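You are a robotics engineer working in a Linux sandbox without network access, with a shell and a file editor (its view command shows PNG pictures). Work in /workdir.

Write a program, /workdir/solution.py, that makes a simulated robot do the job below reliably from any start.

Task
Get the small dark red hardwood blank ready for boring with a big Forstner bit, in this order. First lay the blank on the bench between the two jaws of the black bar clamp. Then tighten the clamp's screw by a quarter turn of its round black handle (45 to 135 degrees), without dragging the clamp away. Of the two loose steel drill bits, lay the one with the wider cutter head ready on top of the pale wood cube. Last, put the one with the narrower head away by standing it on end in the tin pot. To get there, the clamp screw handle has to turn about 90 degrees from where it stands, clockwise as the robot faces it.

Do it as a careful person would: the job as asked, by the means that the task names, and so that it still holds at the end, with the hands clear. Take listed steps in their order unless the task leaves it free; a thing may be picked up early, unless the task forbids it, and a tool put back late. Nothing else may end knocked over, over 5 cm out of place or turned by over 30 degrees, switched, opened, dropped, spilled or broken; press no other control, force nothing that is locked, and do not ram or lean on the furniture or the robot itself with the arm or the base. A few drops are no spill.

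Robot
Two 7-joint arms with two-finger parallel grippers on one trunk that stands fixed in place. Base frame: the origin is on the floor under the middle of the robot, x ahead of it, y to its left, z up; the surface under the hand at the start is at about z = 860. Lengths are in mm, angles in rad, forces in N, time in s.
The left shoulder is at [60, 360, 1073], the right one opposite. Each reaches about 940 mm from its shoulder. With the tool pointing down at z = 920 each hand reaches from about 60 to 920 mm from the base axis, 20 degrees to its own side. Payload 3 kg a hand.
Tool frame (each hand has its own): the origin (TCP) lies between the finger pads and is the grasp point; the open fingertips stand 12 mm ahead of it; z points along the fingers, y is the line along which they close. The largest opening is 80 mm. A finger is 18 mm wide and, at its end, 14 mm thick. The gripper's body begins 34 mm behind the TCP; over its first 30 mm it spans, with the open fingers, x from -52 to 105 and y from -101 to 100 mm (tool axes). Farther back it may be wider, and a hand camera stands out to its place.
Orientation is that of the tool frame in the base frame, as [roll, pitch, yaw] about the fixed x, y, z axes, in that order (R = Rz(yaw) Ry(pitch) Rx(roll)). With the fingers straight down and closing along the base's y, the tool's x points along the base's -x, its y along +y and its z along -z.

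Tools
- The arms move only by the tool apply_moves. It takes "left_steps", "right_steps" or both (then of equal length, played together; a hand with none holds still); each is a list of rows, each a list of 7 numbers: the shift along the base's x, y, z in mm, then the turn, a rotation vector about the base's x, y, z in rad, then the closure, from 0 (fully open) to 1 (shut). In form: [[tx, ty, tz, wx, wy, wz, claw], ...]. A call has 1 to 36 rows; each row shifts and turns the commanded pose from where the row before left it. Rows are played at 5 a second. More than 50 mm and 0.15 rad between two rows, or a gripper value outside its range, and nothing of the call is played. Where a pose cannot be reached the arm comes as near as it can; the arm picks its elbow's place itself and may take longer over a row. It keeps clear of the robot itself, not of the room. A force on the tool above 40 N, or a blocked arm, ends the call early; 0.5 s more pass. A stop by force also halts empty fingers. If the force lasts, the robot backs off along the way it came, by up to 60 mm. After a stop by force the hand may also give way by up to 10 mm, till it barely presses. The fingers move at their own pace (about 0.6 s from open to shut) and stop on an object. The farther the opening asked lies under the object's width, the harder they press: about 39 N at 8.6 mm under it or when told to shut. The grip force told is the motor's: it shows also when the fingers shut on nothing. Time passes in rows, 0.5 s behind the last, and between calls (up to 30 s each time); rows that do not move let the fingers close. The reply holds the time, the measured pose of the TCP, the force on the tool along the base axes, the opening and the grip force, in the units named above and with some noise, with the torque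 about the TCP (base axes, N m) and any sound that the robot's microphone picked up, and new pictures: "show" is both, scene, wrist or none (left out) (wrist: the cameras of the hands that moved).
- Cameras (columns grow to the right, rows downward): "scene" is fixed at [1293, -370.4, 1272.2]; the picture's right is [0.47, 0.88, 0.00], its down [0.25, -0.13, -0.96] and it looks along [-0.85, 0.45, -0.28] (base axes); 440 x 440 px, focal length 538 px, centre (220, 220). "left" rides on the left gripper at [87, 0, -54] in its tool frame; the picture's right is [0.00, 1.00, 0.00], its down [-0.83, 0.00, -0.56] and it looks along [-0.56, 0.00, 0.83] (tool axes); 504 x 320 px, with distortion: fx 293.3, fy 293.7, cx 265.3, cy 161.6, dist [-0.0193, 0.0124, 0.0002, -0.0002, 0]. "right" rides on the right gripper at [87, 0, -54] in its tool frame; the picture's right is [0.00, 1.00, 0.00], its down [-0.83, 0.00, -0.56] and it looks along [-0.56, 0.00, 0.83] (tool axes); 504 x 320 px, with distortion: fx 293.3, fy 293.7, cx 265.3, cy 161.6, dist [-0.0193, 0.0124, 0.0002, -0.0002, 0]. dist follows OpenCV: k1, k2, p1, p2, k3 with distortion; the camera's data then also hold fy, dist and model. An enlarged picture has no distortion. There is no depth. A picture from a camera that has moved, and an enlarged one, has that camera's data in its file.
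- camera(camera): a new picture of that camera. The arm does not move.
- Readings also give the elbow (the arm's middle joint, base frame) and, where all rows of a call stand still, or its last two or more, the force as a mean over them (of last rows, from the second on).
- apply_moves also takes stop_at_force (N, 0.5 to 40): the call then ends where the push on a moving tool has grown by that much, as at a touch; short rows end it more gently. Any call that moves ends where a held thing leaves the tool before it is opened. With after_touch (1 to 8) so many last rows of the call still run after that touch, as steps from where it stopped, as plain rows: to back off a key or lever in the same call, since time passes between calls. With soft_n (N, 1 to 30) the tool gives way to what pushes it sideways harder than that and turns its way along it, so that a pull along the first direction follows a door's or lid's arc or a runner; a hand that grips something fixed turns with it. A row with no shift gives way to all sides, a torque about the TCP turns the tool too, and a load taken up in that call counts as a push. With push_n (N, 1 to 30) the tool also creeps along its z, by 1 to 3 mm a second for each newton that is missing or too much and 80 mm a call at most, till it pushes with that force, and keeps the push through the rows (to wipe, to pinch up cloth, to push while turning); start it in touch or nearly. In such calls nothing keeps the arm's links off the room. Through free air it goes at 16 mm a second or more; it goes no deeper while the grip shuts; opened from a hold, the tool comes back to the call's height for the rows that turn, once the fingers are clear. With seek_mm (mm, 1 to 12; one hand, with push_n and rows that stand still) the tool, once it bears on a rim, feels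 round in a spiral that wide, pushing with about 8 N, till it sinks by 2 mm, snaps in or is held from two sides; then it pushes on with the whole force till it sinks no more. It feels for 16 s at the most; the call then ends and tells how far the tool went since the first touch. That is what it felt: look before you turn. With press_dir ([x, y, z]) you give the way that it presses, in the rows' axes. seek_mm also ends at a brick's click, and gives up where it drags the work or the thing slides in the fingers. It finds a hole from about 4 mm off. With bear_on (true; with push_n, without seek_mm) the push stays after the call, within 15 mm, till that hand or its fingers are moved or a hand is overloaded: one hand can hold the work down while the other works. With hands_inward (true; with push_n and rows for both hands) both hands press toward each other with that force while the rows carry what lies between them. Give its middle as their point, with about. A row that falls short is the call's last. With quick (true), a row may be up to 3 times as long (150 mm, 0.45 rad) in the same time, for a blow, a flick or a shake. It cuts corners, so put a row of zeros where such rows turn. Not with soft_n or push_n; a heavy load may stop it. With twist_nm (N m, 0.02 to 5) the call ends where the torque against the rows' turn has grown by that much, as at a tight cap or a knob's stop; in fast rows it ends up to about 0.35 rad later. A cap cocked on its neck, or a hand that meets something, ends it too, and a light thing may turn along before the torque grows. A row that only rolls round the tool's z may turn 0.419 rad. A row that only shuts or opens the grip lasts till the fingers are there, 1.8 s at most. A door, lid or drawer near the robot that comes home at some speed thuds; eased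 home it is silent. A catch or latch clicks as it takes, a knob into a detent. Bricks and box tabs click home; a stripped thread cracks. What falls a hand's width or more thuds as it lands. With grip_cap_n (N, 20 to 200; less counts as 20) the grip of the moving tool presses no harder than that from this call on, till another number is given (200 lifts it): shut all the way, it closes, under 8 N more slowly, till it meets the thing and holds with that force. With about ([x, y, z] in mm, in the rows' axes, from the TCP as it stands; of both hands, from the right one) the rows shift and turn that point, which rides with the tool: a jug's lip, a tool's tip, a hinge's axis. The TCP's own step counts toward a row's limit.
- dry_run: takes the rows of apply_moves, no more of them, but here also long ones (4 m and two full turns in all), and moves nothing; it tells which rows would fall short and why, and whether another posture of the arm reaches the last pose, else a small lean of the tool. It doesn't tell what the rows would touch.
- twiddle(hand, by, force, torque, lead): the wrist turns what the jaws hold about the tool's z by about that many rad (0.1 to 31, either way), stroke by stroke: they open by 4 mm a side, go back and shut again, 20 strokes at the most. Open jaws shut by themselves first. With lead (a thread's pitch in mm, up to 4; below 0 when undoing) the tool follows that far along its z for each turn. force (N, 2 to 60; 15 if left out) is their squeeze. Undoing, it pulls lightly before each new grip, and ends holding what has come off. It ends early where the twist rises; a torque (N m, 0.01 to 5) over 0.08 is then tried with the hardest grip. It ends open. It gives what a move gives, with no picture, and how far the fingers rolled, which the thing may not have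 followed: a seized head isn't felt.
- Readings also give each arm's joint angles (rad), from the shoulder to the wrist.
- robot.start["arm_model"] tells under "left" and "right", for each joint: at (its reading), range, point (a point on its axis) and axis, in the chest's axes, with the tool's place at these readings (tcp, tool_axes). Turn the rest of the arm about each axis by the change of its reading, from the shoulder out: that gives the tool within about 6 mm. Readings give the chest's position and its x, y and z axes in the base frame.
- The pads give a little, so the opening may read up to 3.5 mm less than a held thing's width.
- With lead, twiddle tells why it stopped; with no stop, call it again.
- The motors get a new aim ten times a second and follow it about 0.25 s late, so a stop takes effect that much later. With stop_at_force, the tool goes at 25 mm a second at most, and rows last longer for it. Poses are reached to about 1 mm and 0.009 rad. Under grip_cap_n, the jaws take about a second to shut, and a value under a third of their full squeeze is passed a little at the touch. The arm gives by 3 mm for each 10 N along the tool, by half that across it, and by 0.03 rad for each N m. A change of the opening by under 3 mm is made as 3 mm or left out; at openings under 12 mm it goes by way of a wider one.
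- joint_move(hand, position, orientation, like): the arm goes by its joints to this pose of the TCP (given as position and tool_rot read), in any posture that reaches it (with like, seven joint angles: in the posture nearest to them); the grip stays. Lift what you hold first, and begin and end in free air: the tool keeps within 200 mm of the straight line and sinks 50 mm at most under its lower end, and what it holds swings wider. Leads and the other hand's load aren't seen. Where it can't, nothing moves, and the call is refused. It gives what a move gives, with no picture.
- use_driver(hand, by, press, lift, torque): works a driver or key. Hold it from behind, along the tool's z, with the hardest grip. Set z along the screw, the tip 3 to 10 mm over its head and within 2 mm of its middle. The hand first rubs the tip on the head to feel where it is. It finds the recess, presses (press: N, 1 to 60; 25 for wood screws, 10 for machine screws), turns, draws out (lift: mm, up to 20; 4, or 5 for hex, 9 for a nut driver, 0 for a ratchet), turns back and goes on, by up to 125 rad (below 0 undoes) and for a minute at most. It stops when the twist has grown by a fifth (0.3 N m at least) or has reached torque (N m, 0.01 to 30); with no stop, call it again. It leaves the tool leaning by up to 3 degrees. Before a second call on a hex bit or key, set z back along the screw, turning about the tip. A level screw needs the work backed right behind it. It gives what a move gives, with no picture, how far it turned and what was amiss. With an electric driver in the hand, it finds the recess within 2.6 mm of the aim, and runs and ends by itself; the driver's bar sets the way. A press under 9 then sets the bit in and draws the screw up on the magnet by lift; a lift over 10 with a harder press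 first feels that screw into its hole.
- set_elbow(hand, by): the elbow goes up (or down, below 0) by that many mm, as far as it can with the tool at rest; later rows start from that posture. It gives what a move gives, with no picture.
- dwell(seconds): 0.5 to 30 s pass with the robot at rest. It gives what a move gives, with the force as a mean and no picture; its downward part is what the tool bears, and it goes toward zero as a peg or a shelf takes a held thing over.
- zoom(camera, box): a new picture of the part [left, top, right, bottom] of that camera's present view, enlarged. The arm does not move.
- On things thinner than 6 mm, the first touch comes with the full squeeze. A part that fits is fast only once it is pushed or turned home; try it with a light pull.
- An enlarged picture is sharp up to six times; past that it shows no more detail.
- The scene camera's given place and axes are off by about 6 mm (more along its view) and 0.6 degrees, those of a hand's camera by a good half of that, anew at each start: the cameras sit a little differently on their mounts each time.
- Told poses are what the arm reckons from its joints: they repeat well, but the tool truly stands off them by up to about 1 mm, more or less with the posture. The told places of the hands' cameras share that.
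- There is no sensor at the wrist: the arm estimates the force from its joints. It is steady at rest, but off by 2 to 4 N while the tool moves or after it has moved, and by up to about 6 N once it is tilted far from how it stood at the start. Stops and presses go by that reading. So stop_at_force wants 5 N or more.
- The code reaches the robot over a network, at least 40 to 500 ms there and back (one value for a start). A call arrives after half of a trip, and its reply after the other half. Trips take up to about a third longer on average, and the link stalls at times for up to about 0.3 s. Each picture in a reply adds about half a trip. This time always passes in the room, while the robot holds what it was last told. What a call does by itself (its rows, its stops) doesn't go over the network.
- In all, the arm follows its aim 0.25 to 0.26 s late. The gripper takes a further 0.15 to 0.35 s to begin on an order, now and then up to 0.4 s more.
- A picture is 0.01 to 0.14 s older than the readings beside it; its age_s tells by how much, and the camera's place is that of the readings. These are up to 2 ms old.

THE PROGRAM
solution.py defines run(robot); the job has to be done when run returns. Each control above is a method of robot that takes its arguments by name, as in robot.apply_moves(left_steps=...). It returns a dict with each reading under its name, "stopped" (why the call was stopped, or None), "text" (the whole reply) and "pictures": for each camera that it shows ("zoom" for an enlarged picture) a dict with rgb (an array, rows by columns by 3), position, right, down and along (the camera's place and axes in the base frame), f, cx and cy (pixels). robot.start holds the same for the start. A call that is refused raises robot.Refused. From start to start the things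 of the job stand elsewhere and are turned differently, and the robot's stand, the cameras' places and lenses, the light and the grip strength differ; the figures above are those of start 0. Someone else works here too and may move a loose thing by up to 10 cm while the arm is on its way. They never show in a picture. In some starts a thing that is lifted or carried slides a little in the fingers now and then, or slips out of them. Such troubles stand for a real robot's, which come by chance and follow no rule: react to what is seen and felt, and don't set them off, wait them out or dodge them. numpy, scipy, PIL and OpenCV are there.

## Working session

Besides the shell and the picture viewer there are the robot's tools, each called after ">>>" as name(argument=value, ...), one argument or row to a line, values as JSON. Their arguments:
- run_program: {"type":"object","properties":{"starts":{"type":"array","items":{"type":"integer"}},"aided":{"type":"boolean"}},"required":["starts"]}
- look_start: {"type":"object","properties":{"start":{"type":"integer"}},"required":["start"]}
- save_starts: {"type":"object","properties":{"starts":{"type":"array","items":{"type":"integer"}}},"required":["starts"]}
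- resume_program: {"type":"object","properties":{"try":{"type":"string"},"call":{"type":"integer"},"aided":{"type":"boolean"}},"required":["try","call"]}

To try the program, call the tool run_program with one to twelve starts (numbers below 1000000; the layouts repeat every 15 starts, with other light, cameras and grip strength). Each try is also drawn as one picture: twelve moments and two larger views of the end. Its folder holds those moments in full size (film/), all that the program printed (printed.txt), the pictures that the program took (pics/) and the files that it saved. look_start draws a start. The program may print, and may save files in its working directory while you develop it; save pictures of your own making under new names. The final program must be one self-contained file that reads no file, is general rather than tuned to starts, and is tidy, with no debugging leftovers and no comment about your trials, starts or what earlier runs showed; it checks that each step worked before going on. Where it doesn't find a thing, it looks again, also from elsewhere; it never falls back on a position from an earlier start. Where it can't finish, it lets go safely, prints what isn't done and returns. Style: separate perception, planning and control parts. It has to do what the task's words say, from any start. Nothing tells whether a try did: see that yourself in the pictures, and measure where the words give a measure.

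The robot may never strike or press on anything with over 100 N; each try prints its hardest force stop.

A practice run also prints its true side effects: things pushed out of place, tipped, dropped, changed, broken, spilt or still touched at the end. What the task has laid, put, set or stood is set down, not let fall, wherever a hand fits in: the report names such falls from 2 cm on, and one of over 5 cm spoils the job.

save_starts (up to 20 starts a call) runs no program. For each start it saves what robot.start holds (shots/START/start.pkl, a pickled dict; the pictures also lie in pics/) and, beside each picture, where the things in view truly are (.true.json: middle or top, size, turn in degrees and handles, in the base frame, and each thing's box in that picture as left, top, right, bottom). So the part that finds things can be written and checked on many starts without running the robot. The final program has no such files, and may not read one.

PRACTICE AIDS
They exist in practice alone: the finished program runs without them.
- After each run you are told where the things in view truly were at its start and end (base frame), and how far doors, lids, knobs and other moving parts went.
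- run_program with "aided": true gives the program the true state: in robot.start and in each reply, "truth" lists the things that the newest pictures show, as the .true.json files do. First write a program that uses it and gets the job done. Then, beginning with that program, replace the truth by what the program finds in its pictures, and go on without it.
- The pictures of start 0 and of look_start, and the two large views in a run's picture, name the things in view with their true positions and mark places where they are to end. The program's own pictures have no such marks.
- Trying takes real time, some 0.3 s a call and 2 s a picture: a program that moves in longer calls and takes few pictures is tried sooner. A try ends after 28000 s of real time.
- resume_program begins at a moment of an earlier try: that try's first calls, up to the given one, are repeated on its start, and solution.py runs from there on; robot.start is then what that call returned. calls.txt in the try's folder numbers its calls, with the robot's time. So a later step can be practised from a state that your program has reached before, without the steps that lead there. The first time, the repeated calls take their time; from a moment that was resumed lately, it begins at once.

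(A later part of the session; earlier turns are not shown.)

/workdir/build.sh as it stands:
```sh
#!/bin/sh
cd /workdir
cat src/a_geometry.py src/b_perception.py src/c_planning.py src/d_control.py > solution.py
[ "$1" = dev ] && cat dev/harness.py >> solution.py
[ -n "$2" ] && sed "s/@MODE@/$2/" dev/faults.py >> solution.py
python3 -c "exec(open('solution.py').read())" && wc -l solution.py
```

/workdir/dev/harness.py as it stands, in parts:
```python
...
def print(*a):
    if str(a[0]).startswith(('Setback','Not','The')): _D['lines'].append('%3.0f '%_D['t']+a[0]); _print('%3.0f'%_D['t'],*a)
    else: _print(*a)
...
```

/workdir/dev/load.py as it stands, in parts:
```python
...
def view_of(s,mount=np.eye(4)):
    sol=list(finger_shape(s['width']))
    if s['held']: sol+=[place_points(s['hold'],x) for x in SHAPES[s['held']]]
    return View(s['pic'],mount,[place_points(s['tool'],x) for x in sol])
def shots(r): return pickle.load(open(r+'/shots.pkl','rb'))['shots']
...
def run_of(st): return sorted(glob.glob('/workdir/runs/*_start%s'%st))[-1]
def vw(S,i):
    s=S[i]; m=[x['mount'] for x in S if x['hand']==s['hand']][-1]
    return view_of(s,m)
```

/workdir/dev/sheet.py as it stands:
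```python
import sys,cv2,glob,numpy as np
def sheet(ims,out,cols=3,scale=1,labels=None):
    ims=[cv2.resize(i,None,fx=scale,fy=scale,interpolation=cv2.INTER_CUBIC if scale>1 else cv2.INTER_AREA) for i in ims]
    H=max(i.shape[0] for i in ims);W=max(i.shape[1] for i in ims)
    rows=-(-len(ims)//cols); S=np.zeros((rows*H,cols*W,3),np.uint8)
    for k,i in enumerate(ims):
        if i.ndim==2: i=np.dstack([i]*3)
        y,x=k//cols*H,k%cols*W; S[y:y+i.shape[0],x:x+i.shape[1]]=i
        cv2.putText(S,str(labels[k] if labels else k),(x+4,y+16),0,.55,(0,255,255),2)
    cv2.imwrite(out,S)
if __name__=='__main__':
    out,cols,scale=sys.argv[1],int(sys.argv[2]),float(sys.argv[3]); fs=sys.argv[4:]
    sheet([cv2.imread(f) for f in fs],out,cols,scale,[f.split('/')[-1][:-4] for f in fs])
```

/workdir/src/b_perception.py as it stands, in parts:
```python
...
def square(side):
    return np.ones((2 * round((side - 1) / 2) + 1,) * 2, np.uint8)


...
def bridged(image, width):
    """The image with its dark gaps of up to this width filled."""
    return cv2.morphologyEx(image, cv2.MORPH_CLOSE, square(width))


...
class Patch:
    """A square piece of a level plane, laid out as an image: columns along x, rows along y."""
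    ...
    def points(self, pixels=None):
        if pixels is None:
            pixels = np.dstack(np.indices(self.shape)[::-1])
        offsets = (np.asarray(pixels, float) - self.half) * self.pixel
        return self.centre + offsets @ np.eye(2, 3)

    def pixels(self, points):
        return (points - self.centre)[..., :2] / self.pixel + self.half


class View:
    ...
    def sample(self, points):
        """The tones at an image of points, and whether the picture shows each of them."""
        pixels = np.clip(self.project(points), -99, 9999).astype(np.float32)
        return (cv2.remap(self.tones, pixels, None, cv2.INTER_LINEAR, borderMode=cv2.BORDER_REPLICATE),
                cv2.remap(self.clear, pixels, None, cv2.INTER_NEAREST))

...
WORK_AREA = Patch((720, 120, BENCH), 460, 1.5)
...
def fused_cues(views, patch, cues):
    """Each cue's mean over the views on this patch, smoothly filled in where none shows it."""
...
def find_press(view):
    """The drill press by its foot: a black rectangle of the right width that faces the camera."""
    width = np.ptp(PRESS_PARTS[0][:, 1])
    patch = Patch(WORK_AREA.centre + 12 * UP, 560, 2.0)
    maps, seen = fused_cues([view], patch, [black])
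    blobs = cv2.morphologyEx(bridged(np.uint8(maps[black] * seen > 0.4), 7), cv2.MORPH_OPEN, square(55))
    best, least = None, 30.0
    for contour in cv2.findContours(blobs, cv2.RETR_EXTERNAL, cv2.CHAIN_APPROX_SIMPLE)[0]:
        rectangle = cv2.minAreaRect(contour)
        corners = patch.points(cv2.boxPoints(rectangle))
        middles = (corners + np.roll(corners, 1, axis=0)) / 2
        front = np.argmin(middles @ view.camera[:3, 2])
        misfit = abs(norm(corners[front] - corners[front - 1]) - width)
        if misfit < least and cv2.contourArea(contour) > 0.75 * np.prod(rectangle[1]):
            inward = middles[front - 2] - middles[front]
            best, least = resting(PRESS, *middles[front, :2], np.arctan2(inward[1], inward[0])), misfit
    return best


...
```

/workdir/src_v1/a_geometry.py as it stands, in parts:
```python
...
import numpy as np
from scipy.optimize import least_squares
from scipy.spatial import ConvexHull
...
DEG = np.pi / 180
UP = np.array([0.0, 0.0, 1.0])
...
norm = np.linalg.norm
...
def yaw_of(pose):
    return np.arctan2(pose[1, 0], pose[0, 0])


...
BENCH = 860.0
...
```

```bash
cd /workdir && cat src/d_control.py
```

```text
# ======================================================================================
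# Control
# ======================================================================================

MOST_ROWS = 36
MOST_SETBACKS, MOST_STAGES, MOST_STROKES = 14, 70, 10
QUARTER_TURN, ENOUGH_TURN = 90 * DEG, 78 * DEG
FEELING_FORCE, SETTING_FORCE = 10, 8


class Setback(Exception):
    """Something went otherwise than planned, and the stage can be tried again."""


class Hand:
    """Drives one arm with its gripper and its camera."""

    def __init__(self, robot, side, layout):
        self.robot, self.side, self.layout = robot, side, layout
        self.arm = Arm(side, robot.start)
        self.mount = np.eye(4)      # the camera's true pose against its told one
        self.calibrated = False
        self.opening = self.width = FULL_OPENING
        self.load = None
        self.parked = False

    def command(self, rows):
        closure = 1 - self.opening / FULL_OPENING
        return {f"{self.side}_steps": [[*map(float, row), closure] for row in rows]}

    def rows_to(self, poses, length, angle):
        return [row for start, end in zip([self.arm.pose, *poses], poses) for row in strides(start, end, length, angle)]

    def note(self, reply):
        """Take over the readings of a reply; tell why the call was stopped, if it was."""
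        self.arm.note(reply)
        self.width = reply[f"{self.side}_width"]
        if self.load and self.width < self.load.width - 6:
            kind, self.load = self.load.kind, None
            self.layout.guess(kind, resting(kind, *self.arm.pose[:2, 3], 0))
            raise Setback(f"the {kind} has slipped out of the fingers")
        return reply["stopped"]

    def follow(self, poses, stride=40, **options):
        """Move through these poses; tell why the arm was stopped, if it was."""
        self.parked = False
        rows = self.rows_to(poses, stride, 0.13)
        for first in range(0, len(rows), MOST_ROWS):
            stopped = self.note(self.robot.apply_moves(**self.command(rows[first:first + MOST_ROWS]), **options))
            if stopped:
                return stopped
        return None

    def move(self, poses, stride=40):
        """Move through free air."""
        stopped = self.follow(poses, stride)
        if stopped or norm(step_between(self.arm.pose, poses[-1])[0]) > 8:
            raise Setback(f"the {self.side} arm fell short: {stopped or 'out of reach'}")

    def travel(self, goal):
        way = self.layout.way(self.arm, goal, self.load)
        if not np.isfinite(way.cost):
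            raise Setback(f"the {self.side} arm has no clear way")
        self.move(way.poses)

    def feel_down(self, goal, force):
        """Go down to `goal`; tell how far above it something was touched, or None."""
        if self.follow([goal], 8, stop_at_force=force):
            return self.arm.pose[2, 3] - goal[2, 3]
        return None

    def grip(self, opening):
        self.opening = opening
        self.note(self.robot.apply_moves(**self.command([np.zeros(6)] * 2)))

    def seize(self, tool, width, opening):
        """Come down around a thing of this width from above, and shut the fingers on it."""
        self.opening = opening
        self.travel(hover(tool))
        touched = self.feel_down(tool, FEELING_FORCE)
        if touched is not None:
            if touched > 4:
                raise Setback("the fingers met something on their way down")
            self.follow([shifted(self.arm.pose, 1.5 * UP)])
        self.grip(0)
        if not width - 5 < self.width < width + 3:
            found = self.width
            self.grip(opening)
            raise Setback(f"the fingers shut to {found:.0f} mm instead of {width:.0f} mm")

    def pick_up(self, kind, grasp):
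        tool = self.layout.things[kind] @ grasp.pose
        self.layout.unsure.add(kind)
        try:
            self.seize(tool, grasp.width, grasp.opening)
        except Setback:
            self.layout.failed_grips.append(tool)
            raise
        del self.layout.things[kind]
        self.load = Load(kind, inv(grasp.pose), grasp.width)
        self.move([hover(self.arm.pose, self.load)], 25)

    def set_down(self, place):
        """Lower the load until it rests at about this place."""
        touched = self.feel_down(shifted(place, -8 * UP), SETTING_FORCE)
        if touched is None or touched > 26:
            raise Setback(f"the {self.load.kind} did not come to rest at the height of its place")

    def lower_into(self, pot, place):
        """Dip the bit's end in, see that the pot is around it, and go down as far as the hand can."""
        touched = self.feel_down(shifted(place, 65 * UP), SETTING_FORCE)
        if touched is not None or rim_offset(self.look(), pot) > 10:
            raise Setback("the bit's end is not in the pot's mouth")
        touched = self.feel_down(place, SETTING_FORCE)
        if touched is not None and touched > 8:
            raise Setback("the bit met something on its way into the pot")

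    def release(self, place):
        load, self.load = self.load, None
        self.layout.guess(load.kind, place @ load.hold)
        self.grip(load.width + LET_GO)
        self.move([shifted(self.arm.pose, 30 * UP)], 10)

    def withdraw(self):
        """Rise clear of the things, with the load if there still is one."""
        self.grip(self.opening if self.load else min(FULL_OPENING, max(self.opening, self.width + LET_GO)))
        self.follow([hover(self.arm.pose, self.load)], 20)

    def park(self):
        """Go out of the way, and into the rest posture, from which the arm's ways are planned."""
        if self.parked:
            return
        pose = park_pose(self.arm.sign)
        self.move(self.layout.way(self.arm, pose, self.load).poses)
        if np.abs(self.arm.joints - REST_POSTURE).max() > 0.2:
            orientation = Rotation.from_matrix(pose[:3, :3]).as_euler("xyz")
            self.note(self.robot.joint_move(hand=self.side, position=pose[:3, 3].tolist(),
                                            orientation=orientation.tolist(), like=REST_POSTURE))
        self.parked = True

    def look(self):
        picture = self.robot.camera(camera=self.side)["pictures"][self.side]
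        solids = finger_shape(self.width) + (solids_of(*self.load[:2]) if self.load else [])
        return View(picture, self.mount, [place_points(self.arm.pose, solid) for solid in solids])

    def tour(self, lookouts):
        """The views from those of these tool poses to which there is a clear way."""
        for lookout in lookouts:
            way = self.layout.way(self.arm, lookout, self.load)
            if np.isfinite(way.cost):
                self.move(way.poses)
                yield self.look()

    def calibrate(self, views):
        """Fit the camera's mount to its first views of the bench, and correct these by it."""
        if not self.calibrated and len(views) > 1:
            self.mount, self.calibrated = fitted_mount(views), True
            for view in views:
                view.camera = view.told @ self.mount

    def way_to_look(self, point, away, yaw, pitches, aside=0.0):
        options = self.arm.viewpoints(point, away, yaw, pitches, self.load, aside)
        return self.layout.best_way(self.arm, options, self.load)

    def look_at(self, *sight):
        way = self.way_to_look(*sight)
        if way is None:
            raise Setback(f"the {self.side} hand can't get a view")
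        self.move(way.poses)
        return self.look()


class Job:
    """Works through the task's steps, always taking the first one that is not seen to be done."""

    def __init__(self, robot):
        self.robot = robot
        self.layout = Layout()
        self.hands = {side: Hand(robot, side, self.layout) for side in ("right", "left")}
        self.errand = None          # what the load is being carried for
        self.missed = {}            # where a thing was expected when a close look didn't show it
        self.turned = 0.0           # of the handle
        self.stroke = 0.0           # the hand's roll on the handle since the studs were last seen
        self.studs = None           # their angle then
        self.setbacks = 0
        self.surveyed = self.inspected = False

    # The order of the work

    def remaining(self):
        """The steps that are not done: (wording, the things needed, the stage that does it)."""
        def transfer(wording, kind):
            errand = ERRANDS[kind]
            return has_arrived(self.layout, errand), wording, (errand.target, kind), partial(self.fetch, errand)

        steps = [transfer("lay the blank between the jaws", BLANK),
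                 (self.turned > ENOUGH_TURN, "turn the clamp's handle", (CLAMP,), self.tighten),
                 transfer("lay the wide bit on the cube", WIDE_BIT),
                 transfer("stand the narrow bit in the pot", NARROW_BIT)]
        return [step[1:] for step in steps if not step[0]]

    def next_stage(self):
        if not self.surveyed:
            return self.survey
        if self.carrier():
            return self.deliver
        for _, needed, stage in self.remaining()[:1]:
            missing = [kind for kind in needed if kind not in self.layout.known()]
            return partial(self.seek, missing[0]) if missing else stage
        return None if self.inspected else self.inspect

    def work(self):
        shaken = False
        for _ in range(MOST_STAGES):
            try:
                stage = self.recover if shaken else self.next_stage()
                shaken = False
                if stage is None:
                    return
                stage()
            except (Setback, self.robot.Refused) as setback:
                print(f"Setback: {setback}.")
                self.setbacks, shaken = self.setbacks + 1, True
                if self.setbacks > MOST_SETBACKS:
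                    return

    def recover(self):
        """Let things settle and get the hands clear; when setbacks go on, look at everything anew."""
        self.robot.dwell(seconds=2)
        for hand in self.hands.values():
            if not hand.parked:
                hand.withdraw()
        if self.setbacks % 3 == 0:
            self.surveyed = False

    def inspect(self):
        """Have the earlier steps looked at again, now that the last one is done."""
        self.inspected = True
        self.layout.unsure |= {CLAMP, BLANK, WIDE_BIT}

    def finish(self):
        """Put down what is still held, and take the hands out of the way."""
        for hand in self.hands.values():
            for _ in range(3):
                try:
                    if not hand.parked:
                        hand.withdraw()
                    if hand.load:
                        self.put(hand, Errand(hand.load.kind, None, [], free_places))
                    hand.park()
                    break
                except (Setback, self.robot.Refused) as setback:
                    print(f"Setback: {setback}.")

    # The hands

    def carrier(self):
        return next((hand for hand in self.hands.values() if hand.load), None)

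    def use(self, hand=None):
        """Park the other hand, or both."""
        for other in sorted(self.hands.values(), key=lambda other: other.side):
            if other is not hand:
                other.park()

    def arms(self):
        return [hand.arm for hand in self.hands.values()]

    # Keeping track of the things

    def recognise(self, views, kind, reach, level=BENCH):
        """Look for a thing in the views, within `reach` of its last known place."""
        expected = self.layout.things.get(kind)
        centre = np.array([*(WORK_AREA.centre if expected is None else expected[:3, 3])[:2], level])
        others = self.layout.solids(skip=(kind, CUBE) if level > BENCH else (kind,))
        pose = find([view.without(others) for view in views], kind, centre, reach, expected)
        if pose is None:
            self.layout.unsure.add(kind)
        else:
            self.layout.know(kind, pose)
        return pose is not None

    def recognise_on_cube(self, views, reach):
        """Whether the views show the wide bit on the cube."""
        if not self.recognise(views, WIDE_BIT, reach, BENCH + CUBE_HEIGHT):
            return False
        if not has_arrived(self.layout, ERRANDS[WIDE_BIT]):
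            self.recognise(views, CUBE, reach)
        return has_arrived(self.layout, ERRANDS[WIDE_BIT])

    def recognise_in_pot(self, views, reach):
        """Whether the views show the narrow bit in the pot."""
        if not self.recognise(views, POT, reach) or detail_in_pot(views[-1], self.layout.things[POT]) < 30:
            return False
        self.layout.know(NARROW_BIT, self.layout.things[POT] @ frame((0, 0, POT_HEIGHT / 2 + 1), pitch=np.pi / 2))
        return True

    def recognise_anywhere(self, views, kind, reach):
        """Look for a thing on the bench; for a bit that was last near its target, first on or in that."""
        target = self.layout.things.get(ERRANDS[kind].target) if kind in BITS else None
        if target is not None and distance(self.layout.things[kind], target) < 90:
            if (self.recognise_on_cube if kind == WIDE_BIT else self.recognise_in_pot)(views, reach):
                return True
        return self.recognise(views, kind, reach)

    def confirm(self, view, kind):
        """Bring a thing's pose up to date from a view that should show it.

        If it was missed at this place before and other views have found it there since, they count.
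        """
        expected = self.layout.things[kind]
        if self.recognise([view], kind, 130):
            return
        if kind not in self.missed or distance(self.missed[kind], expected) > 8:
            self.missed[kind] = expected
            raise Setback(f"the {kind} is not where it was")
        self.layout.know(kind, expected)

    def chart_clutter(self, views):
        known = self.layout.solids()
        clutter, seen = clutter_in([view.without(known) for view in views])
        self.layout.clutter = np.where(seen > 0, clutter, self.layout.clutter).astype(np.float32)

    def sweep(self, hand):
        """This hand's views of the whole bench. They also show where the drill press stands."""
        self.use(hand)
        views = []
        if hand.side == "left":
            for view in hand.tour(PRESS_LOOKOUTS):
                views.append(view)
                if self.layout.press is None:
                    self.layout.press = find_press(view)
                if self.layout.press is not None:
                    break
        views += hand.tour(hand.arm.lookouts())
        hand.calibrate(views)
        return views

    def survey(self):
        """Look over the whole bench with both cameras, and find all the things that lie on it."""
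        views = [view for hand in self.hands.values() for view in self.sweep(hand)]
        self.surveyed = True
        elsewhere = [kind for kind in BITS if has_arrived(self.layout, ERRANDS[kind])]
        elsewhere += [hand.load.kind for hand in self.hands.values() if hand.load]
        for kind in (CLAMP, CUBE, POT, BLANK, WIDE_BIT, NARROW_BIT):
            if kind not in elsewhere:
                self.recognise(views, kind, 400)
        self.chart_clutter(views)

    def overlook(self, point, away, swivel):
        """A view from straight above a point, by the hand that has the easier way there."""
        ways = []
        for hand in self.hands.values():
            yaw = hand.arm.swing_and_yaw(hand.arm.pose)[1] + swivel
            way = hand.way_to_look(point, away, yaw, (34, 24, 44), BESIDE_LOAD if hand.load else 0)
            if way:
                ways.append((way.cost + 3 * hand.parked, hand, way))
        if not ways:
            raise Setback("neither hand can get a view")
        _, hand, way = min(ways, key=by_cost)
        self.use(hand)
        if not hand.load:
            hand.opening = FULL_OPENING
        hand.move(way.poses)
        return hand.look()

    def seek(self, kind):
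        """Look for a thing at its last known place, then around it from other sides, then everywhere."""
        views = []
        if kind in self.layout.things:
            point = self.layout.things[kind][:3, 3] + (UP * HEIGHT[kind] if kind in (CUBE, POT) else 0)
            for away, swivel, reach in ((330 if kind == CLAMP else 230, 0, 130), (380, 1.5, 220), (380, 1.5, 220)):
                views.append(self.overlook(point, away, swivel))
                if self.recognise_anywhere(views, kind, reach):
                    return
        self.survey()
        if kind not in self.layout.known():
            raise Setback(f"the {kind} is nowhere to be seen")

    # Carrying

    def fetch(self, errand):
        """Pick a thing up in a way that lets the hand put it where it belongs."""
        kind = errand.kind
        self.use()
        plan = best_plan(self.layout, self.arms(), errand)
        if plan is None and kind == NARROW_BIT:
            errand = Errand(kind, None, list(bit_grasps(kind)), partial(handy_places, self.arms()))
            plan = best_plan(self.layout, self.arms(), errand)
        if plan is None:
            self.surveyed = False
            raise Setback(f"there is no room to take the {kind} to its place")
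        hand = self.hands[plan.arm.side]
        grasp = self.close_in(hand, errand, plan.grasp)
        self.errand = errand
        hand.pick_up(kind, grasp)

    def close_in(self, hand, errand, grasp):
        """Look at the thing from just above until it is where it was expected; tell the best grasp."""
        kind = errand.kind
        for _ in range(3):
            before = self.layout.things[kind]
            tool = before @ grasp.pose
            view = hand.look_at(before[:3, 3], 180, yaw_of(tool @ FINGERS_DOWN), (pitch_of(tool), 20))
            self.confirm(view, kind)
            self.chart_clutter([view])
            plan = best_plan(self.layout, [hand.arm], errand)
            if plan is None:
                raise Setback(f"there is no room to take the {kind} as it lies now")
            grasp = plan.grasp
            if distance(self.layout.things[kind], before) < 15:
                break
        return grasp

    def way_to_place(self, hand, errand):
        way = self.layout.best_way(hand.arm, place_options(self.layout, hand.arm, errand, hand.load), hand.load)
        if way is None:
            raise Setback(f"there is no clear way to the place of the {errand.kind}")
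        return way

    def deliver(self):
        """Look at the target once more, and put the load there."""
        hand, errand = self.carrier(), self.errand
        target = errand.target
        if target and target not in self.layout.known():
            self.seek(target)
            return
        self.use(hand)
        if target:
            before = self.layout.things[target]
            self.confirm(hand.look_at(*sight_of(target, before, self.way_to_place(hand, errand).poses[-1])), target)
            if distance(self.layout.things[target], before) > 15:
                return
        self.put(hand, errand)

    def put(self, hand, errand):
        way = self.way_to_place(hand, errand)
        place = way.poses[-1]
        hand.move(way.poses[:-1])
        try:
            if errand.target == POT:
                hand.lower_into(self.layout.things[POT], place)
            else:
                hand.set_down(place)
            if errand.target == CUBE:
                self.check_support(hand.look())
        except Setback:
            self.layout.unsure.add(errand.target)
            raise
        hand.release(place)

    def check_support(self, view):
        """Make sure that the cube has not been moved off centre under the bit that rests on it."""
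        expected = self.layout.things[CUBE]
        if self.recognise([view], CUBE, 60) and distance(self.layout.things[CUBE], expected) > 12:
            raise Setback("the cube is not squarely under the bit")
        self.layout.know(CUBE, expected)

    # The handle

    def tighten(self):
        """Turn the handle stroke by stroke, and read from its studs how far it has come."""
        self.use()
        grips = handle_grips(self.layout, self.arms())
        if not grips:
            self.surveyed = False
            raise Setback("there is no room to grip the handle")
        _, arm, grip = grips[0]
        hand, clamp = self.hands[arm.side], None
        hand.opening = HANDLE_OPENING
        for _ in range(MOST_STROKES):
            seen = self.layout.things[CLAMP] if clamp is None else clamp
            view = hand.look_at(place_points(seen, (np.mean(HANDLE_STUDS_X), 0, SCREW_HEIGHT)), 215,
                                yaw_of(seen @ grip @ FINGERS_DOWN), (0, 15))
            self.confirm(view, CLAMP)
            if distance(self.layout.things[CLAMP], seen) > 15:
                self.layout.unsure.add(BLANK)
                return
            self.read_studs(view)
            if self.turned > ENOUGH_TURN:
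                self.layout.unsure |= {CLAMP, BLANK}
                return
            middles = [handle_pose(pose, grip, 0) for pose in (seen, self.layout.things[CLAMP])]
            if clamp is None or distance(*middles) > 4:
                clamp = self.layout.things[CLAMP]
            half = min(STROKE, (QUARTER_TURN - self.turned) / 2)
            hand.seize(handle_pose(clamp, grip, -half), 2 * HANDLE_RADIUS, HANDLE_OPENING)
            self.stroke += 2 * half
            hand.move([handle_pose(clamp, grip, roll) for roll in np.linspace(-half, half, 6)[1:]])
            hand.grip(HANDLE_OPENING)
        raise Setback("the handle does not follow the fingers")

    def read_studs(self, view):
        """Add what the handle has turned by; where the studs don't tell, the hand's roll does."""
        angle, clarity = stud_angle(view, self.layout.things[CLAMP])
        change = self.stroke
        if clarity < 0.45:
            angle = None if self.studs is None else self.studs + change
        elif self.studs is not None:
            change += wrapped(angle - self.studs - change, np.pi / 2)
        self.turned, self.studs, self.stroke = self.turned + change, angle, 0.0


def run(robot):
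    job = Job(robot)
    job.work()
    job.finish()
    undone = [wording for wording, _, _ in job.remaining()]
    print(f"Not done, or not seen to be done: {'; '.join(undone)}." if undone else "The job is done.")
```

```bash
cd /workdir && cat dev/show.py dev/press.py dev/load.py dev/harness.py; python3 dev/show.py 6541:3,4,5
```

```text
import sys,pickle,cv2,numpy as np
sys.path.insert(0,'/workdir/dev')
from sheet import sheet
import glob
ims=[];lab=[]
for a in sys.argv[1:]:
    st,idx=a.split(':'); r=sorted(glob.glob('/workdir/runs/*_start'+st))[-1]; S=pickle.load(open(r+'/shots.pkl','rb'))['shots']
    for i in idx.split(','): ims.append(np.ascontiguousarray(S[int(i)]['pic']['rgb'][:,:,::-1])); lab.append(st+':'+i+' '+S[int(i)]['tag'])
sheet(ims,'/tmp/a.png',3,1,lab)
exec(open('dev/load.py').read())
def fp(view,side,fill=.75):
    width = np.ptp(PRESS_PARTS[0][:, 1])
    patch = Patch(WORK_AREA.centre + 12 * UP, 560, 2.0)
    maps, seen = fused_cues([view], patch, [black])
    blobs = cv2.morphologyEx(bridged(np.uint8(maps[black] * seen > 0.4), 7), cv2.MORPH_OPEN, square(side))
    best, least = None, 30.0
    for contour in cv2.findContours(blobs, cv2.RETR_EXTERNAL, cv2.CHAIN_APPROX_SIMPLE)[0]:
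        rectangle = cv2.minAreaRect(contour)
        corners = patch.points(cv2.boxPoints(rectangle))
        middles = (corners + np.roll(corners, 1, axis=0)) / 2
        front = np.argmin(middles @ view.camera[:3, 2])
        misfit = abs(norm(corners[front] - corners[front - 1]) - width)
        if misfit < least and cv2.contourArea(contour) > 0.75 * np.prod(rectangle[1]):
            inward = middles[front - 2] - middles[front]
            best, least = resting(PRESS, *middles[front, :2], np.arctan2(inward[1], inward[0])), misfit
    return best is not None and '%s %.0f %.0f'%(best[:2,3].round(),yaw_of(best)/DEG,least)
for r in sorted(glob.glob('runs/01[234]*')):
    S=shots(r); v=view_of(S[3]); print(r[-7:],[fp(v,s) for s in (15,31,45,55)],[fp(view_of(S[i]),45) for i in (0,1,2,4,5,6)])
import pickle,sys,glob,time
sys.path.insert(0,'/workdir/dev')
from sheet import sheet
exec(open('/workdir/src/a_geometry.py').read()+open('/workdir/src/b_perception.py').read())
NAMES={BLANK:'red hardwood blank',CLAMP:'clamp jaws',CUBE:'marked block top',POT:'tin pot',WIDE_BIT:'35 mm Forstner bit',NARROW_BIT:'20 mm Forstner bit'}
def view_of(s,mount=np.eye(4)):
    sol=list(finger_shape(s['width']))
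    if s['held']: sol+=[place_points(s['hold'],x) for x in SHAPES[s['held']]]
    return View(s['pic'],mount,[place_points(s['tool'],x) for x in sol])
def shots(r): return pickle.load(open(r+'/shots.pkl','rb'))['shots']
RUNS=sorted(glob.glob('/workdir/runs/008_*')+glob.glob('/workdir/runs/010_*'))
np.set_printoptions(suppress=True,linewidth=170)
import os
def mounts(r,S):
    f=r+'/mounts.pkl'
    if not os.path.exists(f): pickle.dump({h:fitted_mount([view_of(s) for s in S if s['hand']==h and s['tag'].startswith('survey')]) for h in ('left','right')},open(f,'wb'))
    return pickle.load(open(f,'rb'))
def err(kind,P,T):
    d=place_points(inv(T),P[:3,3])[:2]; per=LOOKS[kind].period
    return np.r_[d, wrapped(yaw_of(P)-yaw_of(T),per)/DEG if per else 0]

def run_of(st): return sorted(glob.glob('/workdir/runs/*_start%s'%st))[-1]
def vw(S,i):
    s=S[i]; m=[x['mount'] for x in S if x['hand']==s['hand']][-1]
    return view_of(s,m)


# ---- development harness
import pickle, time as _time, traceback
_NAMES={BLANK:'red hardwood blank',CLAMP:'clamp jaws',CUBE:'marked block top',POT:'tin pot',WIDE_BIT:'35 mm Forstner bit',NARROW_BIT:'20 mm Forstner bit'}
_D=dict(shots=[],log=[],T={},tag='',t=0,job=None,lines=[])
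def _say(*a,loud=False):
    line='%3.0f '%_D['t']+' '.join(str(x) for x in a); _D['lines'].append(line)
    if loud: print(line)
class _Robot:
    def __init__(s,r): s._r=r; s.start=r.start; s.Refused=r.Refused
    def __getattr__(s,n):
        def call(**k):
            r=getattr(s._r,n)(**k); _D['t']=r.get('time',_D['t'])
            for t in r.get('truth',[]):
                if t['name'] in _NAMES.values() and t['name'] in _D['T']:
                    o=_D['T'][t['name']]; d=np.subtract(t.get('centre',t.get('top')),o.get('centre',o.get('top')))
                    if norm(d)>4 and t['name'] in (_NAMES[CLAMP],_NAMES[CUBE],_NAMES[POT]): _say('TRUTH moved',t['name'],d,loud=True)
                _D['T'][t['name']]=t
            if n=='camera': _D['pic']=list(r['pictures'].values())[0]; _D['seen']=[t['name'] for t in r.get('truth',[])]
            else:
                _D['log'].append((n,k,{a:b for a,b in r.items() if a not in('pictures','truth')}))
                if r.get('stopped'): _say('stop',r['stopped'][:90],loud='as much as was asked' not in r['stopped'])
                for w in ('leant','thud','click','sound','slid'):
                    if w in r['text']: i=r['text'].index(w); _say('TEXT',repr(r['text'][max(0,i-40):i+50]),loud=True); break
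            return r
        return call
def _wrap(cls,name,before=None,after=None):
    f=getattr(cls,name)
    def g(s,*a,**k):
        if before: before(s,*a)
        r=f(s,*a,**k)
        if after: after(s,r,*a)
        return r
    setattr(cls,name,g)
def _stage(n):
    def b(s,*a):
        _D['tag']=n+' '+(str(a[0].kind if isinstance(a[0],Errand) else a[0]) if a and not isinstance(a[0],Hand) else s.errand.kind if s.errand else ''); _say('STAGE',_D['tag'])
    return b
for _n in ('survey','seek','fetch','deliver','tighten','recover','inspect','finish','put'): _wrap(Job,_n,_stage(_n))
def _looked(h,v):
    _D['shots'].append(dict(tag=_D['tag'],hand=h.side,pic=_D['pic'],truth=dict(_D['T']),seen=_D['seen'],tool=h.arm.pose,q=h.arm.joints,width=h.width,held=h.load and h.load.kind,hold=h.load and h.load.hold,things=dict(h.layout.things),mount=h.mount,time=_D['t']))
    _say('shot',len(_D['shots'])-1,h.side,h.arm.pose[:3,3].round(),np.round(h.arm.joints,1))
    if h.load and _NAMES[h.load.kind] in _D['seen']:
        t=_D['T'][_NAMES[h.load.kind]]; P=h.arm.pose@h.load.hold; d=place_points(inv(P),t['centre'])-(0,0,10.5*(h.load.kind==BLANK))
        _say('  in hand',h.load.kind,d.round(1),'tilt',t['tilt'],'width',h.width,loud=norm(d)>4.5)
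_wrap(Hand,'look',after=_looked)
def _rem(s,r,kind,pose):
    t=_D['T'].get(_NAMES[kind]); e=''
    if t: d=pose[:2,3]-t.get('centre',t.get('top'))[:2]; e=d.round(1)
    _say('  found',kind,pose[:3,3].round(),round(yaw_of(pose)/DEG),'err',e,loud=bool(t) and norm(d)>(10 if kind==CLAMP else 6) and pose[2,0]>-.9)
_wrap(Layout,'know',after=_rem)
_wrap(Job,'read_studs',after=lambda s,r,v:_say('  turned %.0f'%(s.turned/DEG),'clarity %.2f'%stud_angle(v,s.layout.things[CLAMP])[1],_D['T'].get('clamp screw handle',{}).get('now')))
_wrap(Job,'survey',after=lambda s,r:_say('  press',None if s.layout.press is None else (s.layout.press[:2,3].round(),round(yaw_of(s.layout.press)/DEG)),_D['T'].get('Forstner bit',{}).get('centre'),loud=s.layout.press is None))
_wrap(Hand,'seize',after=lambda s,r,*a:_say('  seized',s.width))
_wrap(Hand,'feel_down',after=lambda s,r,*a:_say('  touched',r and round(r,1)))
def _fn(name,fmt):
    f=globals()[name]
    def g(*a,**k):
        t=_time.process_time(); r=f(*a,**k); _say('   ',name,fmt(r,*a),'%.1fs'%(_time.process_time()-t)); return r
    globals()[name]=g
_fn('rated',lambda r,v,k,*a:'%s %.2f %s'%(k,r[0],r[1][:2,3].round()))
_fn('rim_offset',lambda r,*a:round(r,1)); _fn('detail_in_pot',lambda r,*a:round(r))
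_fn('best_plan',lambda r,*a:r and '%s cost %.1f %s %s w%d o%d'%(r.arm.side,r.cost,r.grasp.pose[:3,3].round(),r.grasp.pose[:3,2].round(2),r.grasp.width,r.grasp.opening))
_run=run
_print=print
def print(*a):
    if str(a[0]).startswith(('Setback','Not','The')): _D['lines'].append('%3.0f '%_D['t']+a[0]); _print('%3.0f'%_D['t'],*a)
    else: _print(*a)
def run(robot):
    try: _run(_Robot(robot))
    finally:
        open('trace.txt','w').write('\n'.join(_D['lines'])+'\n')
        pickle.dump(dict(shots=_D['shots'],log=_D['log'],start={k:v for k,v in robot.start.items() if k!='pictures'}),open('shots.pkl','wb'))
```

View /tmp/a.png

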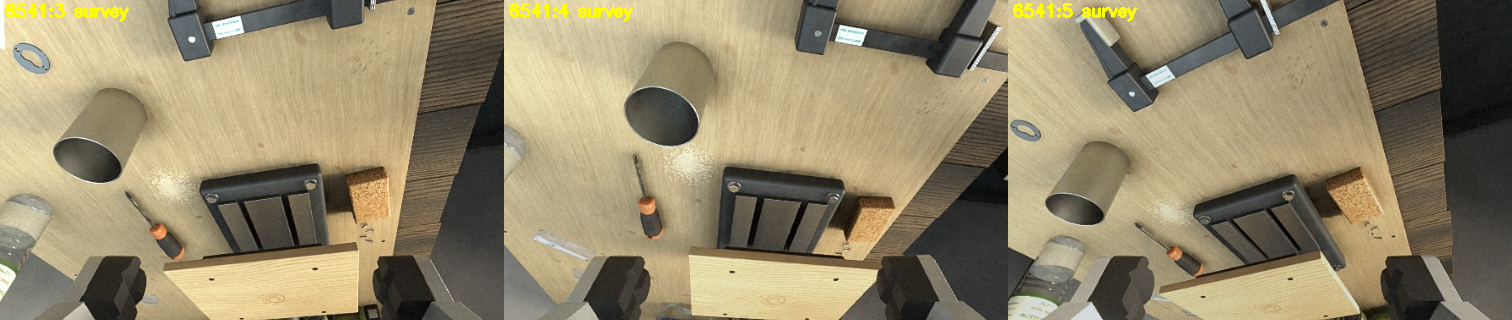

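```bash
cd /workdir && cat > dev/press2.py <<'E'
exec(open('dev/load.py').read())
S=shots(run_of(sys.argv[1])); ims=[]
for i in (3,4,5):
    view=view_of(S[i])
    patch = Patch(WORK_AREA.centre + 12 * UP, 560, 2.0)
    maps, seen = fused_cues([view], patch, [black])
    m=maps[black]*seen
    b=bridged(np.uint8(m > 0.4), 7)
    o=cv2.morphologyEx(b, cv2.MORPH_OPEN, square(55))
    ims.append(np.uint8(np.dstack([m,b,o])*255))
sheet(ims,'/tmp/a.png',3,1,['3','4','5'])
E
python3 dev/press2.py 6541
```

```text
(no output)
```

View /tmp/a.png

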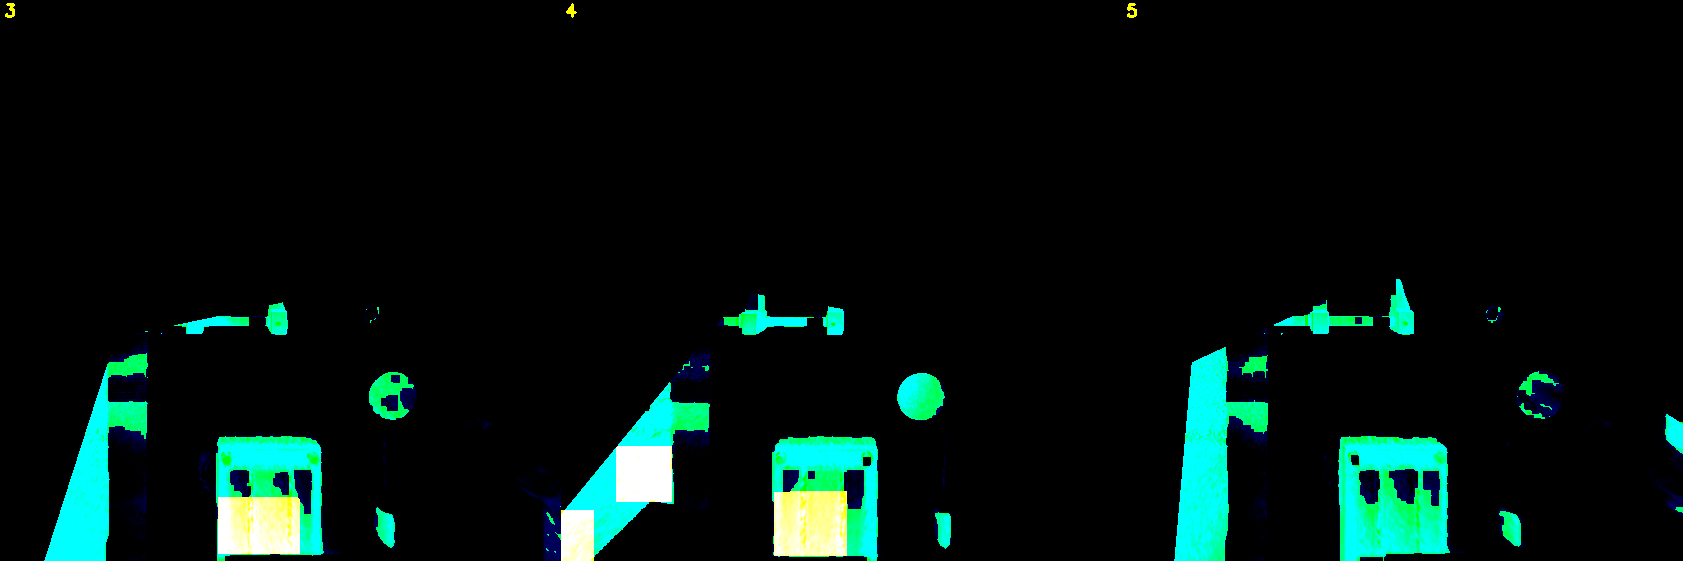

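```bash
cd /workdir && python3 - <<'E'
p='src/b_perception.py'; s=open(p).read()
s=s.replace("""    blobs = cv2.morphologyEx(bridged(np.uint8(maps[black] * seen > 0.4), 7), cv2.MORPH_OPEN, square(55))
""","""    filled = binary_fill_holes(bridged(np.uint8(maps[black] * seen > 0.4), 7))
    blobs = cv2.morphologyEx(np.uint8(filled), cv2.MORPH_OPEN, square(55))
""")
open(p,'w').write(s)
p='src/a_geometry.py'; s=open(p).read()
s=s.replace("from scipy.optimize import least_squares","from scipy.ndimage import binary_fill_holes\nfrom scipy.optimize import least_squares")
open(p,'w').write(s)
E
cat > dev/press3.py <<'E'
exec(open('dev/load.py').read())
for r in sorted(glob.glob('runs/01[2347]*')):
    try: S=shots(r)
    except Exception: continue
    out=[]
    for i in range(3,8):
        if S[i]['hand']!='left' or not S[i]['tag'].startswith('survey'): continue
        p=find_press(view_of(S[i])); out.append(None if p is None else (*p[:2,3].round().astype(int).tolist(),round(yaw_of(p)/DEG)))
    t=[s['truth'].get('Forstner bit',{}).get('centre') for s in S][-1]
    print(r[5:],out,t)
E
python3 dev/press3.py
```

```text
012_start34 [(694, 376, 90), None, None, None] [690.0, 500.0, 1179.0]
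013_start30 [(642, 478, 90), None, None, None] None
013_start31 [(701, 434, 90), None, None, None] [690.0, 550.0, 1179.0]
013_start33 [(747, 376, 90), None, None, None] [740.0, 500.0, 1179.0]
013_start35 [(645, 472, 90), None, None, None] [640.0, 600.0, 1179.0]
013_start37 [(690, 428, 90), None, None, None] None
013_start39 [(741, 434, 90), None, None, None] [740.0, 550.0, 1179.0]
013_start41 [(644, 382, 90), None, None, None] [640.0, 500.0, 1179.0]
013_start43 [(743, 376, 90), None, None, None] [740.0, 500.0, 1179.0]
014_start35 [(645, 472, 90), None, None, None] [640.0, 600.0, 1179.0]
014_start39 [(742, 430, 90), None, None, None] [740.0, 550.0, 1179.0]
014_start44 [(754, 482, 90), (350, -139, 0), None, None] None
014_start45 [(633, 484, 90), None, None, None] None
014_start47 [(697, 484, 90), None, None, None] [690.0, 600.0, 1179.0]
014_start52 [(694, 426, 90), None, None, None] None
014_start55 [(646, 430, 90), None, None, None] None
014_start57 [(695, 378, 90), None, None, None] [690.0, 500.0, 1179.0]
017_start1006 [(691, 432, 90), None, None, None] [690.0, 550.0, 1179.0]
017_start10969 [(686, 380, 90), None, None, None] None
017_start12076 [(694, 438, 90), None, None, None] [690.0, 550.0, 1179.0]
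017_start13183 [(737, 376, 90), None, None, None] [740.0, 500.0, 1179.0]
017_start2113 [(743, 376, 90), None, None, None] None
017_start3220 [(639, 428, 90), None, None, None] [640.0, 550.0, 1179.0]
017_start4327 [(694, 434, 90), None, None, None] [690.0, 550.0, 1179.0]
017_start5434 [(695, 378, 90), None, None, None] [690.0, 500.0, 1179.0]
017_start6541 [(698, 434, 90), (688, 436, 90), (701, 434, 90), None, None] [690.0, 550.0, 1179.0]
017_start7648 [(738, 380, 90), (733, 378, 90), None, None, None] [740.0, 500.0, 1179.0]
017_start8755 [(647, 428, 90), None, None, None] None
017_start9862 [(696, 428, 90), None, None, None] None
```

```bash
cd /workdir && cat > dev/ortho.py <<'E'
exec(open('dev/load.py').read())
by={}
for r in sorted(glob.glob('runs/01[2347]*')):
    by[int(r.split('start')[1])%15]=r
ims=[];lab=[]
for k in sorted(by):
    S=shots(by[k]); patch=Patch((800,100,BENCH),560,2.8)
    acc=np.zeros(patch.shape+(3,),np.float32); cnt=np.zeros(patch.shape,np.float32)
    for i,s in enumerate(S):
        if not s['tag'].startswith('survey'): continue
        v=vw(S,i); v.tones=s['pic']['rgb'][:,:,::-1].astype(np.float32)
        t,sh=v.sample(patch.points()); 
        rays=patch.points()-v.camera[:3,3]; w=(np.abs(rays[...,2])/norm(rays,axis=-1))**24*sh
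        acc+=t*w[...,None]; cnt+=w
    im=np.uint8(acc/np.maximum(cnt,1e-12)[...,None]).copy()
    for x in (900,1000,1100): 
        c=int(patch.pixels(np.array([x,0,0.]))[0]); im[:6,c]=(0,255,255)
    ims.append(im);lab.append(str(k))
sheet(ims,'/tmp/a.png',5,1,lab)
print(lab)
E
python3 dev/ortho.py
```

```text
['0', '1', '2', '3', '4', '5', '7', '9', '10', '11', '12', '13', '14']
```

View /tmp/a.png

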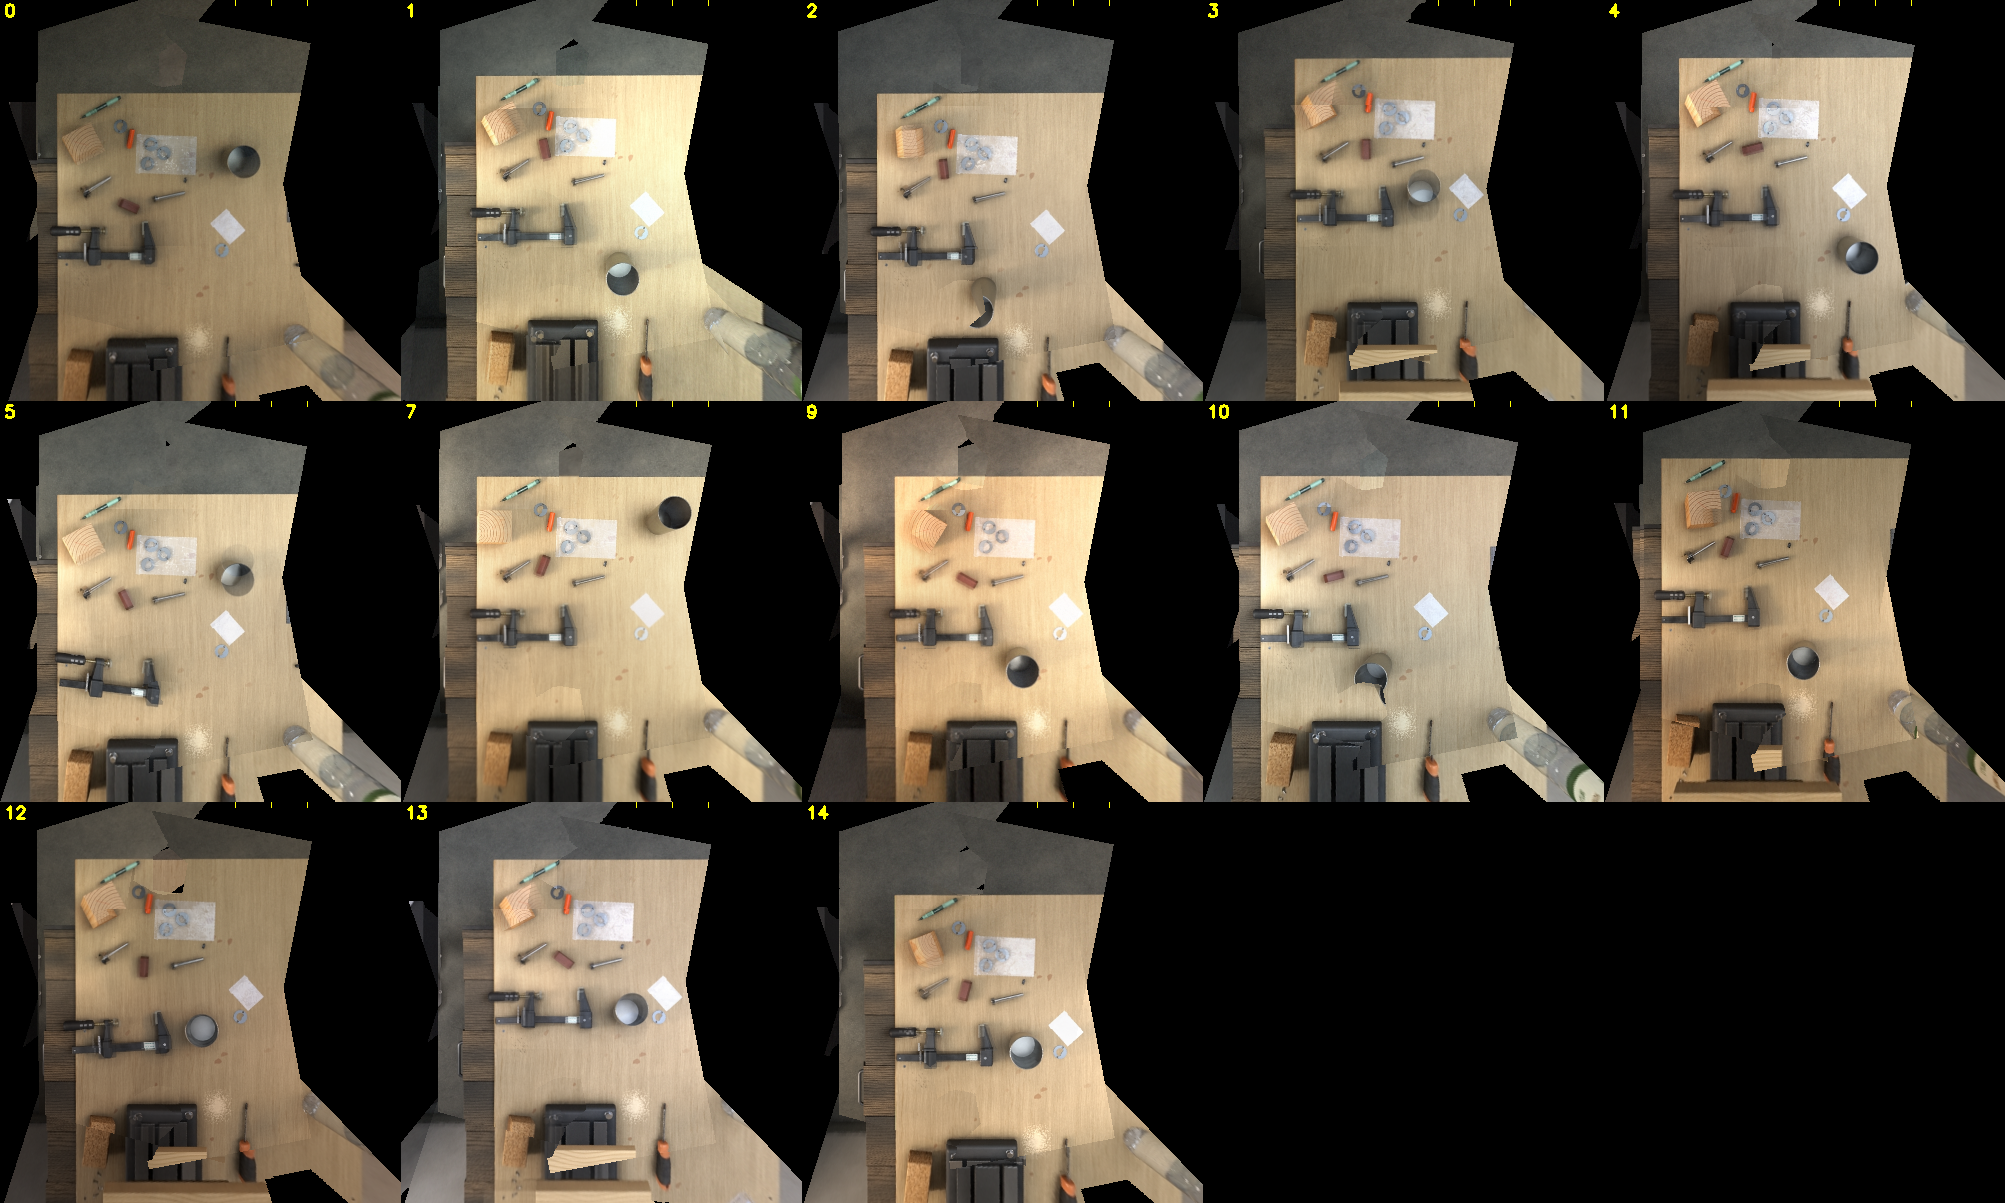

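```bash
cd /workdir && ./build.sh && python3 - <<'E'
import ast,re,collections
src=open('solution.py').read(); tree=ast.parse(src)
loads=collections.Counter(n.id for n in ast.walk(tree) if isinstance(n,ast.Name) and isinstance(n.ctx,ast.Load))
attrs=collections.Counter(n.attr for n in ast.walk(tree) if isinstance(n,ast.Attribute) and isinstance(n.ctx,ast.Load))
for n in tree.body:
    names=[]
    if isinstance(n,(ast.FunctionDef,ast.ClassDef)): names=[n.name]
    elif isinstance(n,ast.Assign): names=[x.id for t in n.targets for x in ast.walk(t) if isinstance(x,ast.Name)]
    elif isinstance(n,(ast.Import,ast.ImportFrom)): names=[a.asname or a.name for a in n.names]
    for x in names:
        if not loads[x]: print('unused',x)
    if isinstance(n,ast.ClassDef):
        for m in n.body:
            if isinstance(m,ast.FunctionDef) and not attrs[m.name] and m.name!='__init__': print('unused method',n.name,m.name)
for n in ast.walk(tree):
    if isinstance(n,ast.Attribute) and isinstance(n.ctx,ast.Store) and not attrs[n.attr]: print('unread attr',n.attr)
    if isinstance(n,ast.FunctionDef):
        l={x.id for x in ast.walk(n) if isinstance(x,ast.Name) and isinstance(x.ctx,ast.Load)}
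        for x in ast.walk(n):
            if isinstance(x,ast.Name) and isinstance(x.ctx,ast.Store) and x.id not in l and x.id!='_': print('unused local',n.name,x.id)
            if isinstance(x,ast.arg) and x.arg not in l and x.arg not in('self','pixel'): print('unused arg',n.name,x.arg)
print(max(map(len,src.split('\n'))), re.findall(r'truth|open\(|pickle|harness|trial',src))
E
tail -8 solution.py
```

```text
1628 solution.py
unused run
unused local match score
unused local match score
120 []


def run(robot):
    job = Job(robot)
    job.work()
    job.finish()
    undone = [wording for wording, _, _ in job.remaining()]
    print(f"Not done, or not seen to be done: {'; '.join(undone)}." if undone else "The job is done.")
```

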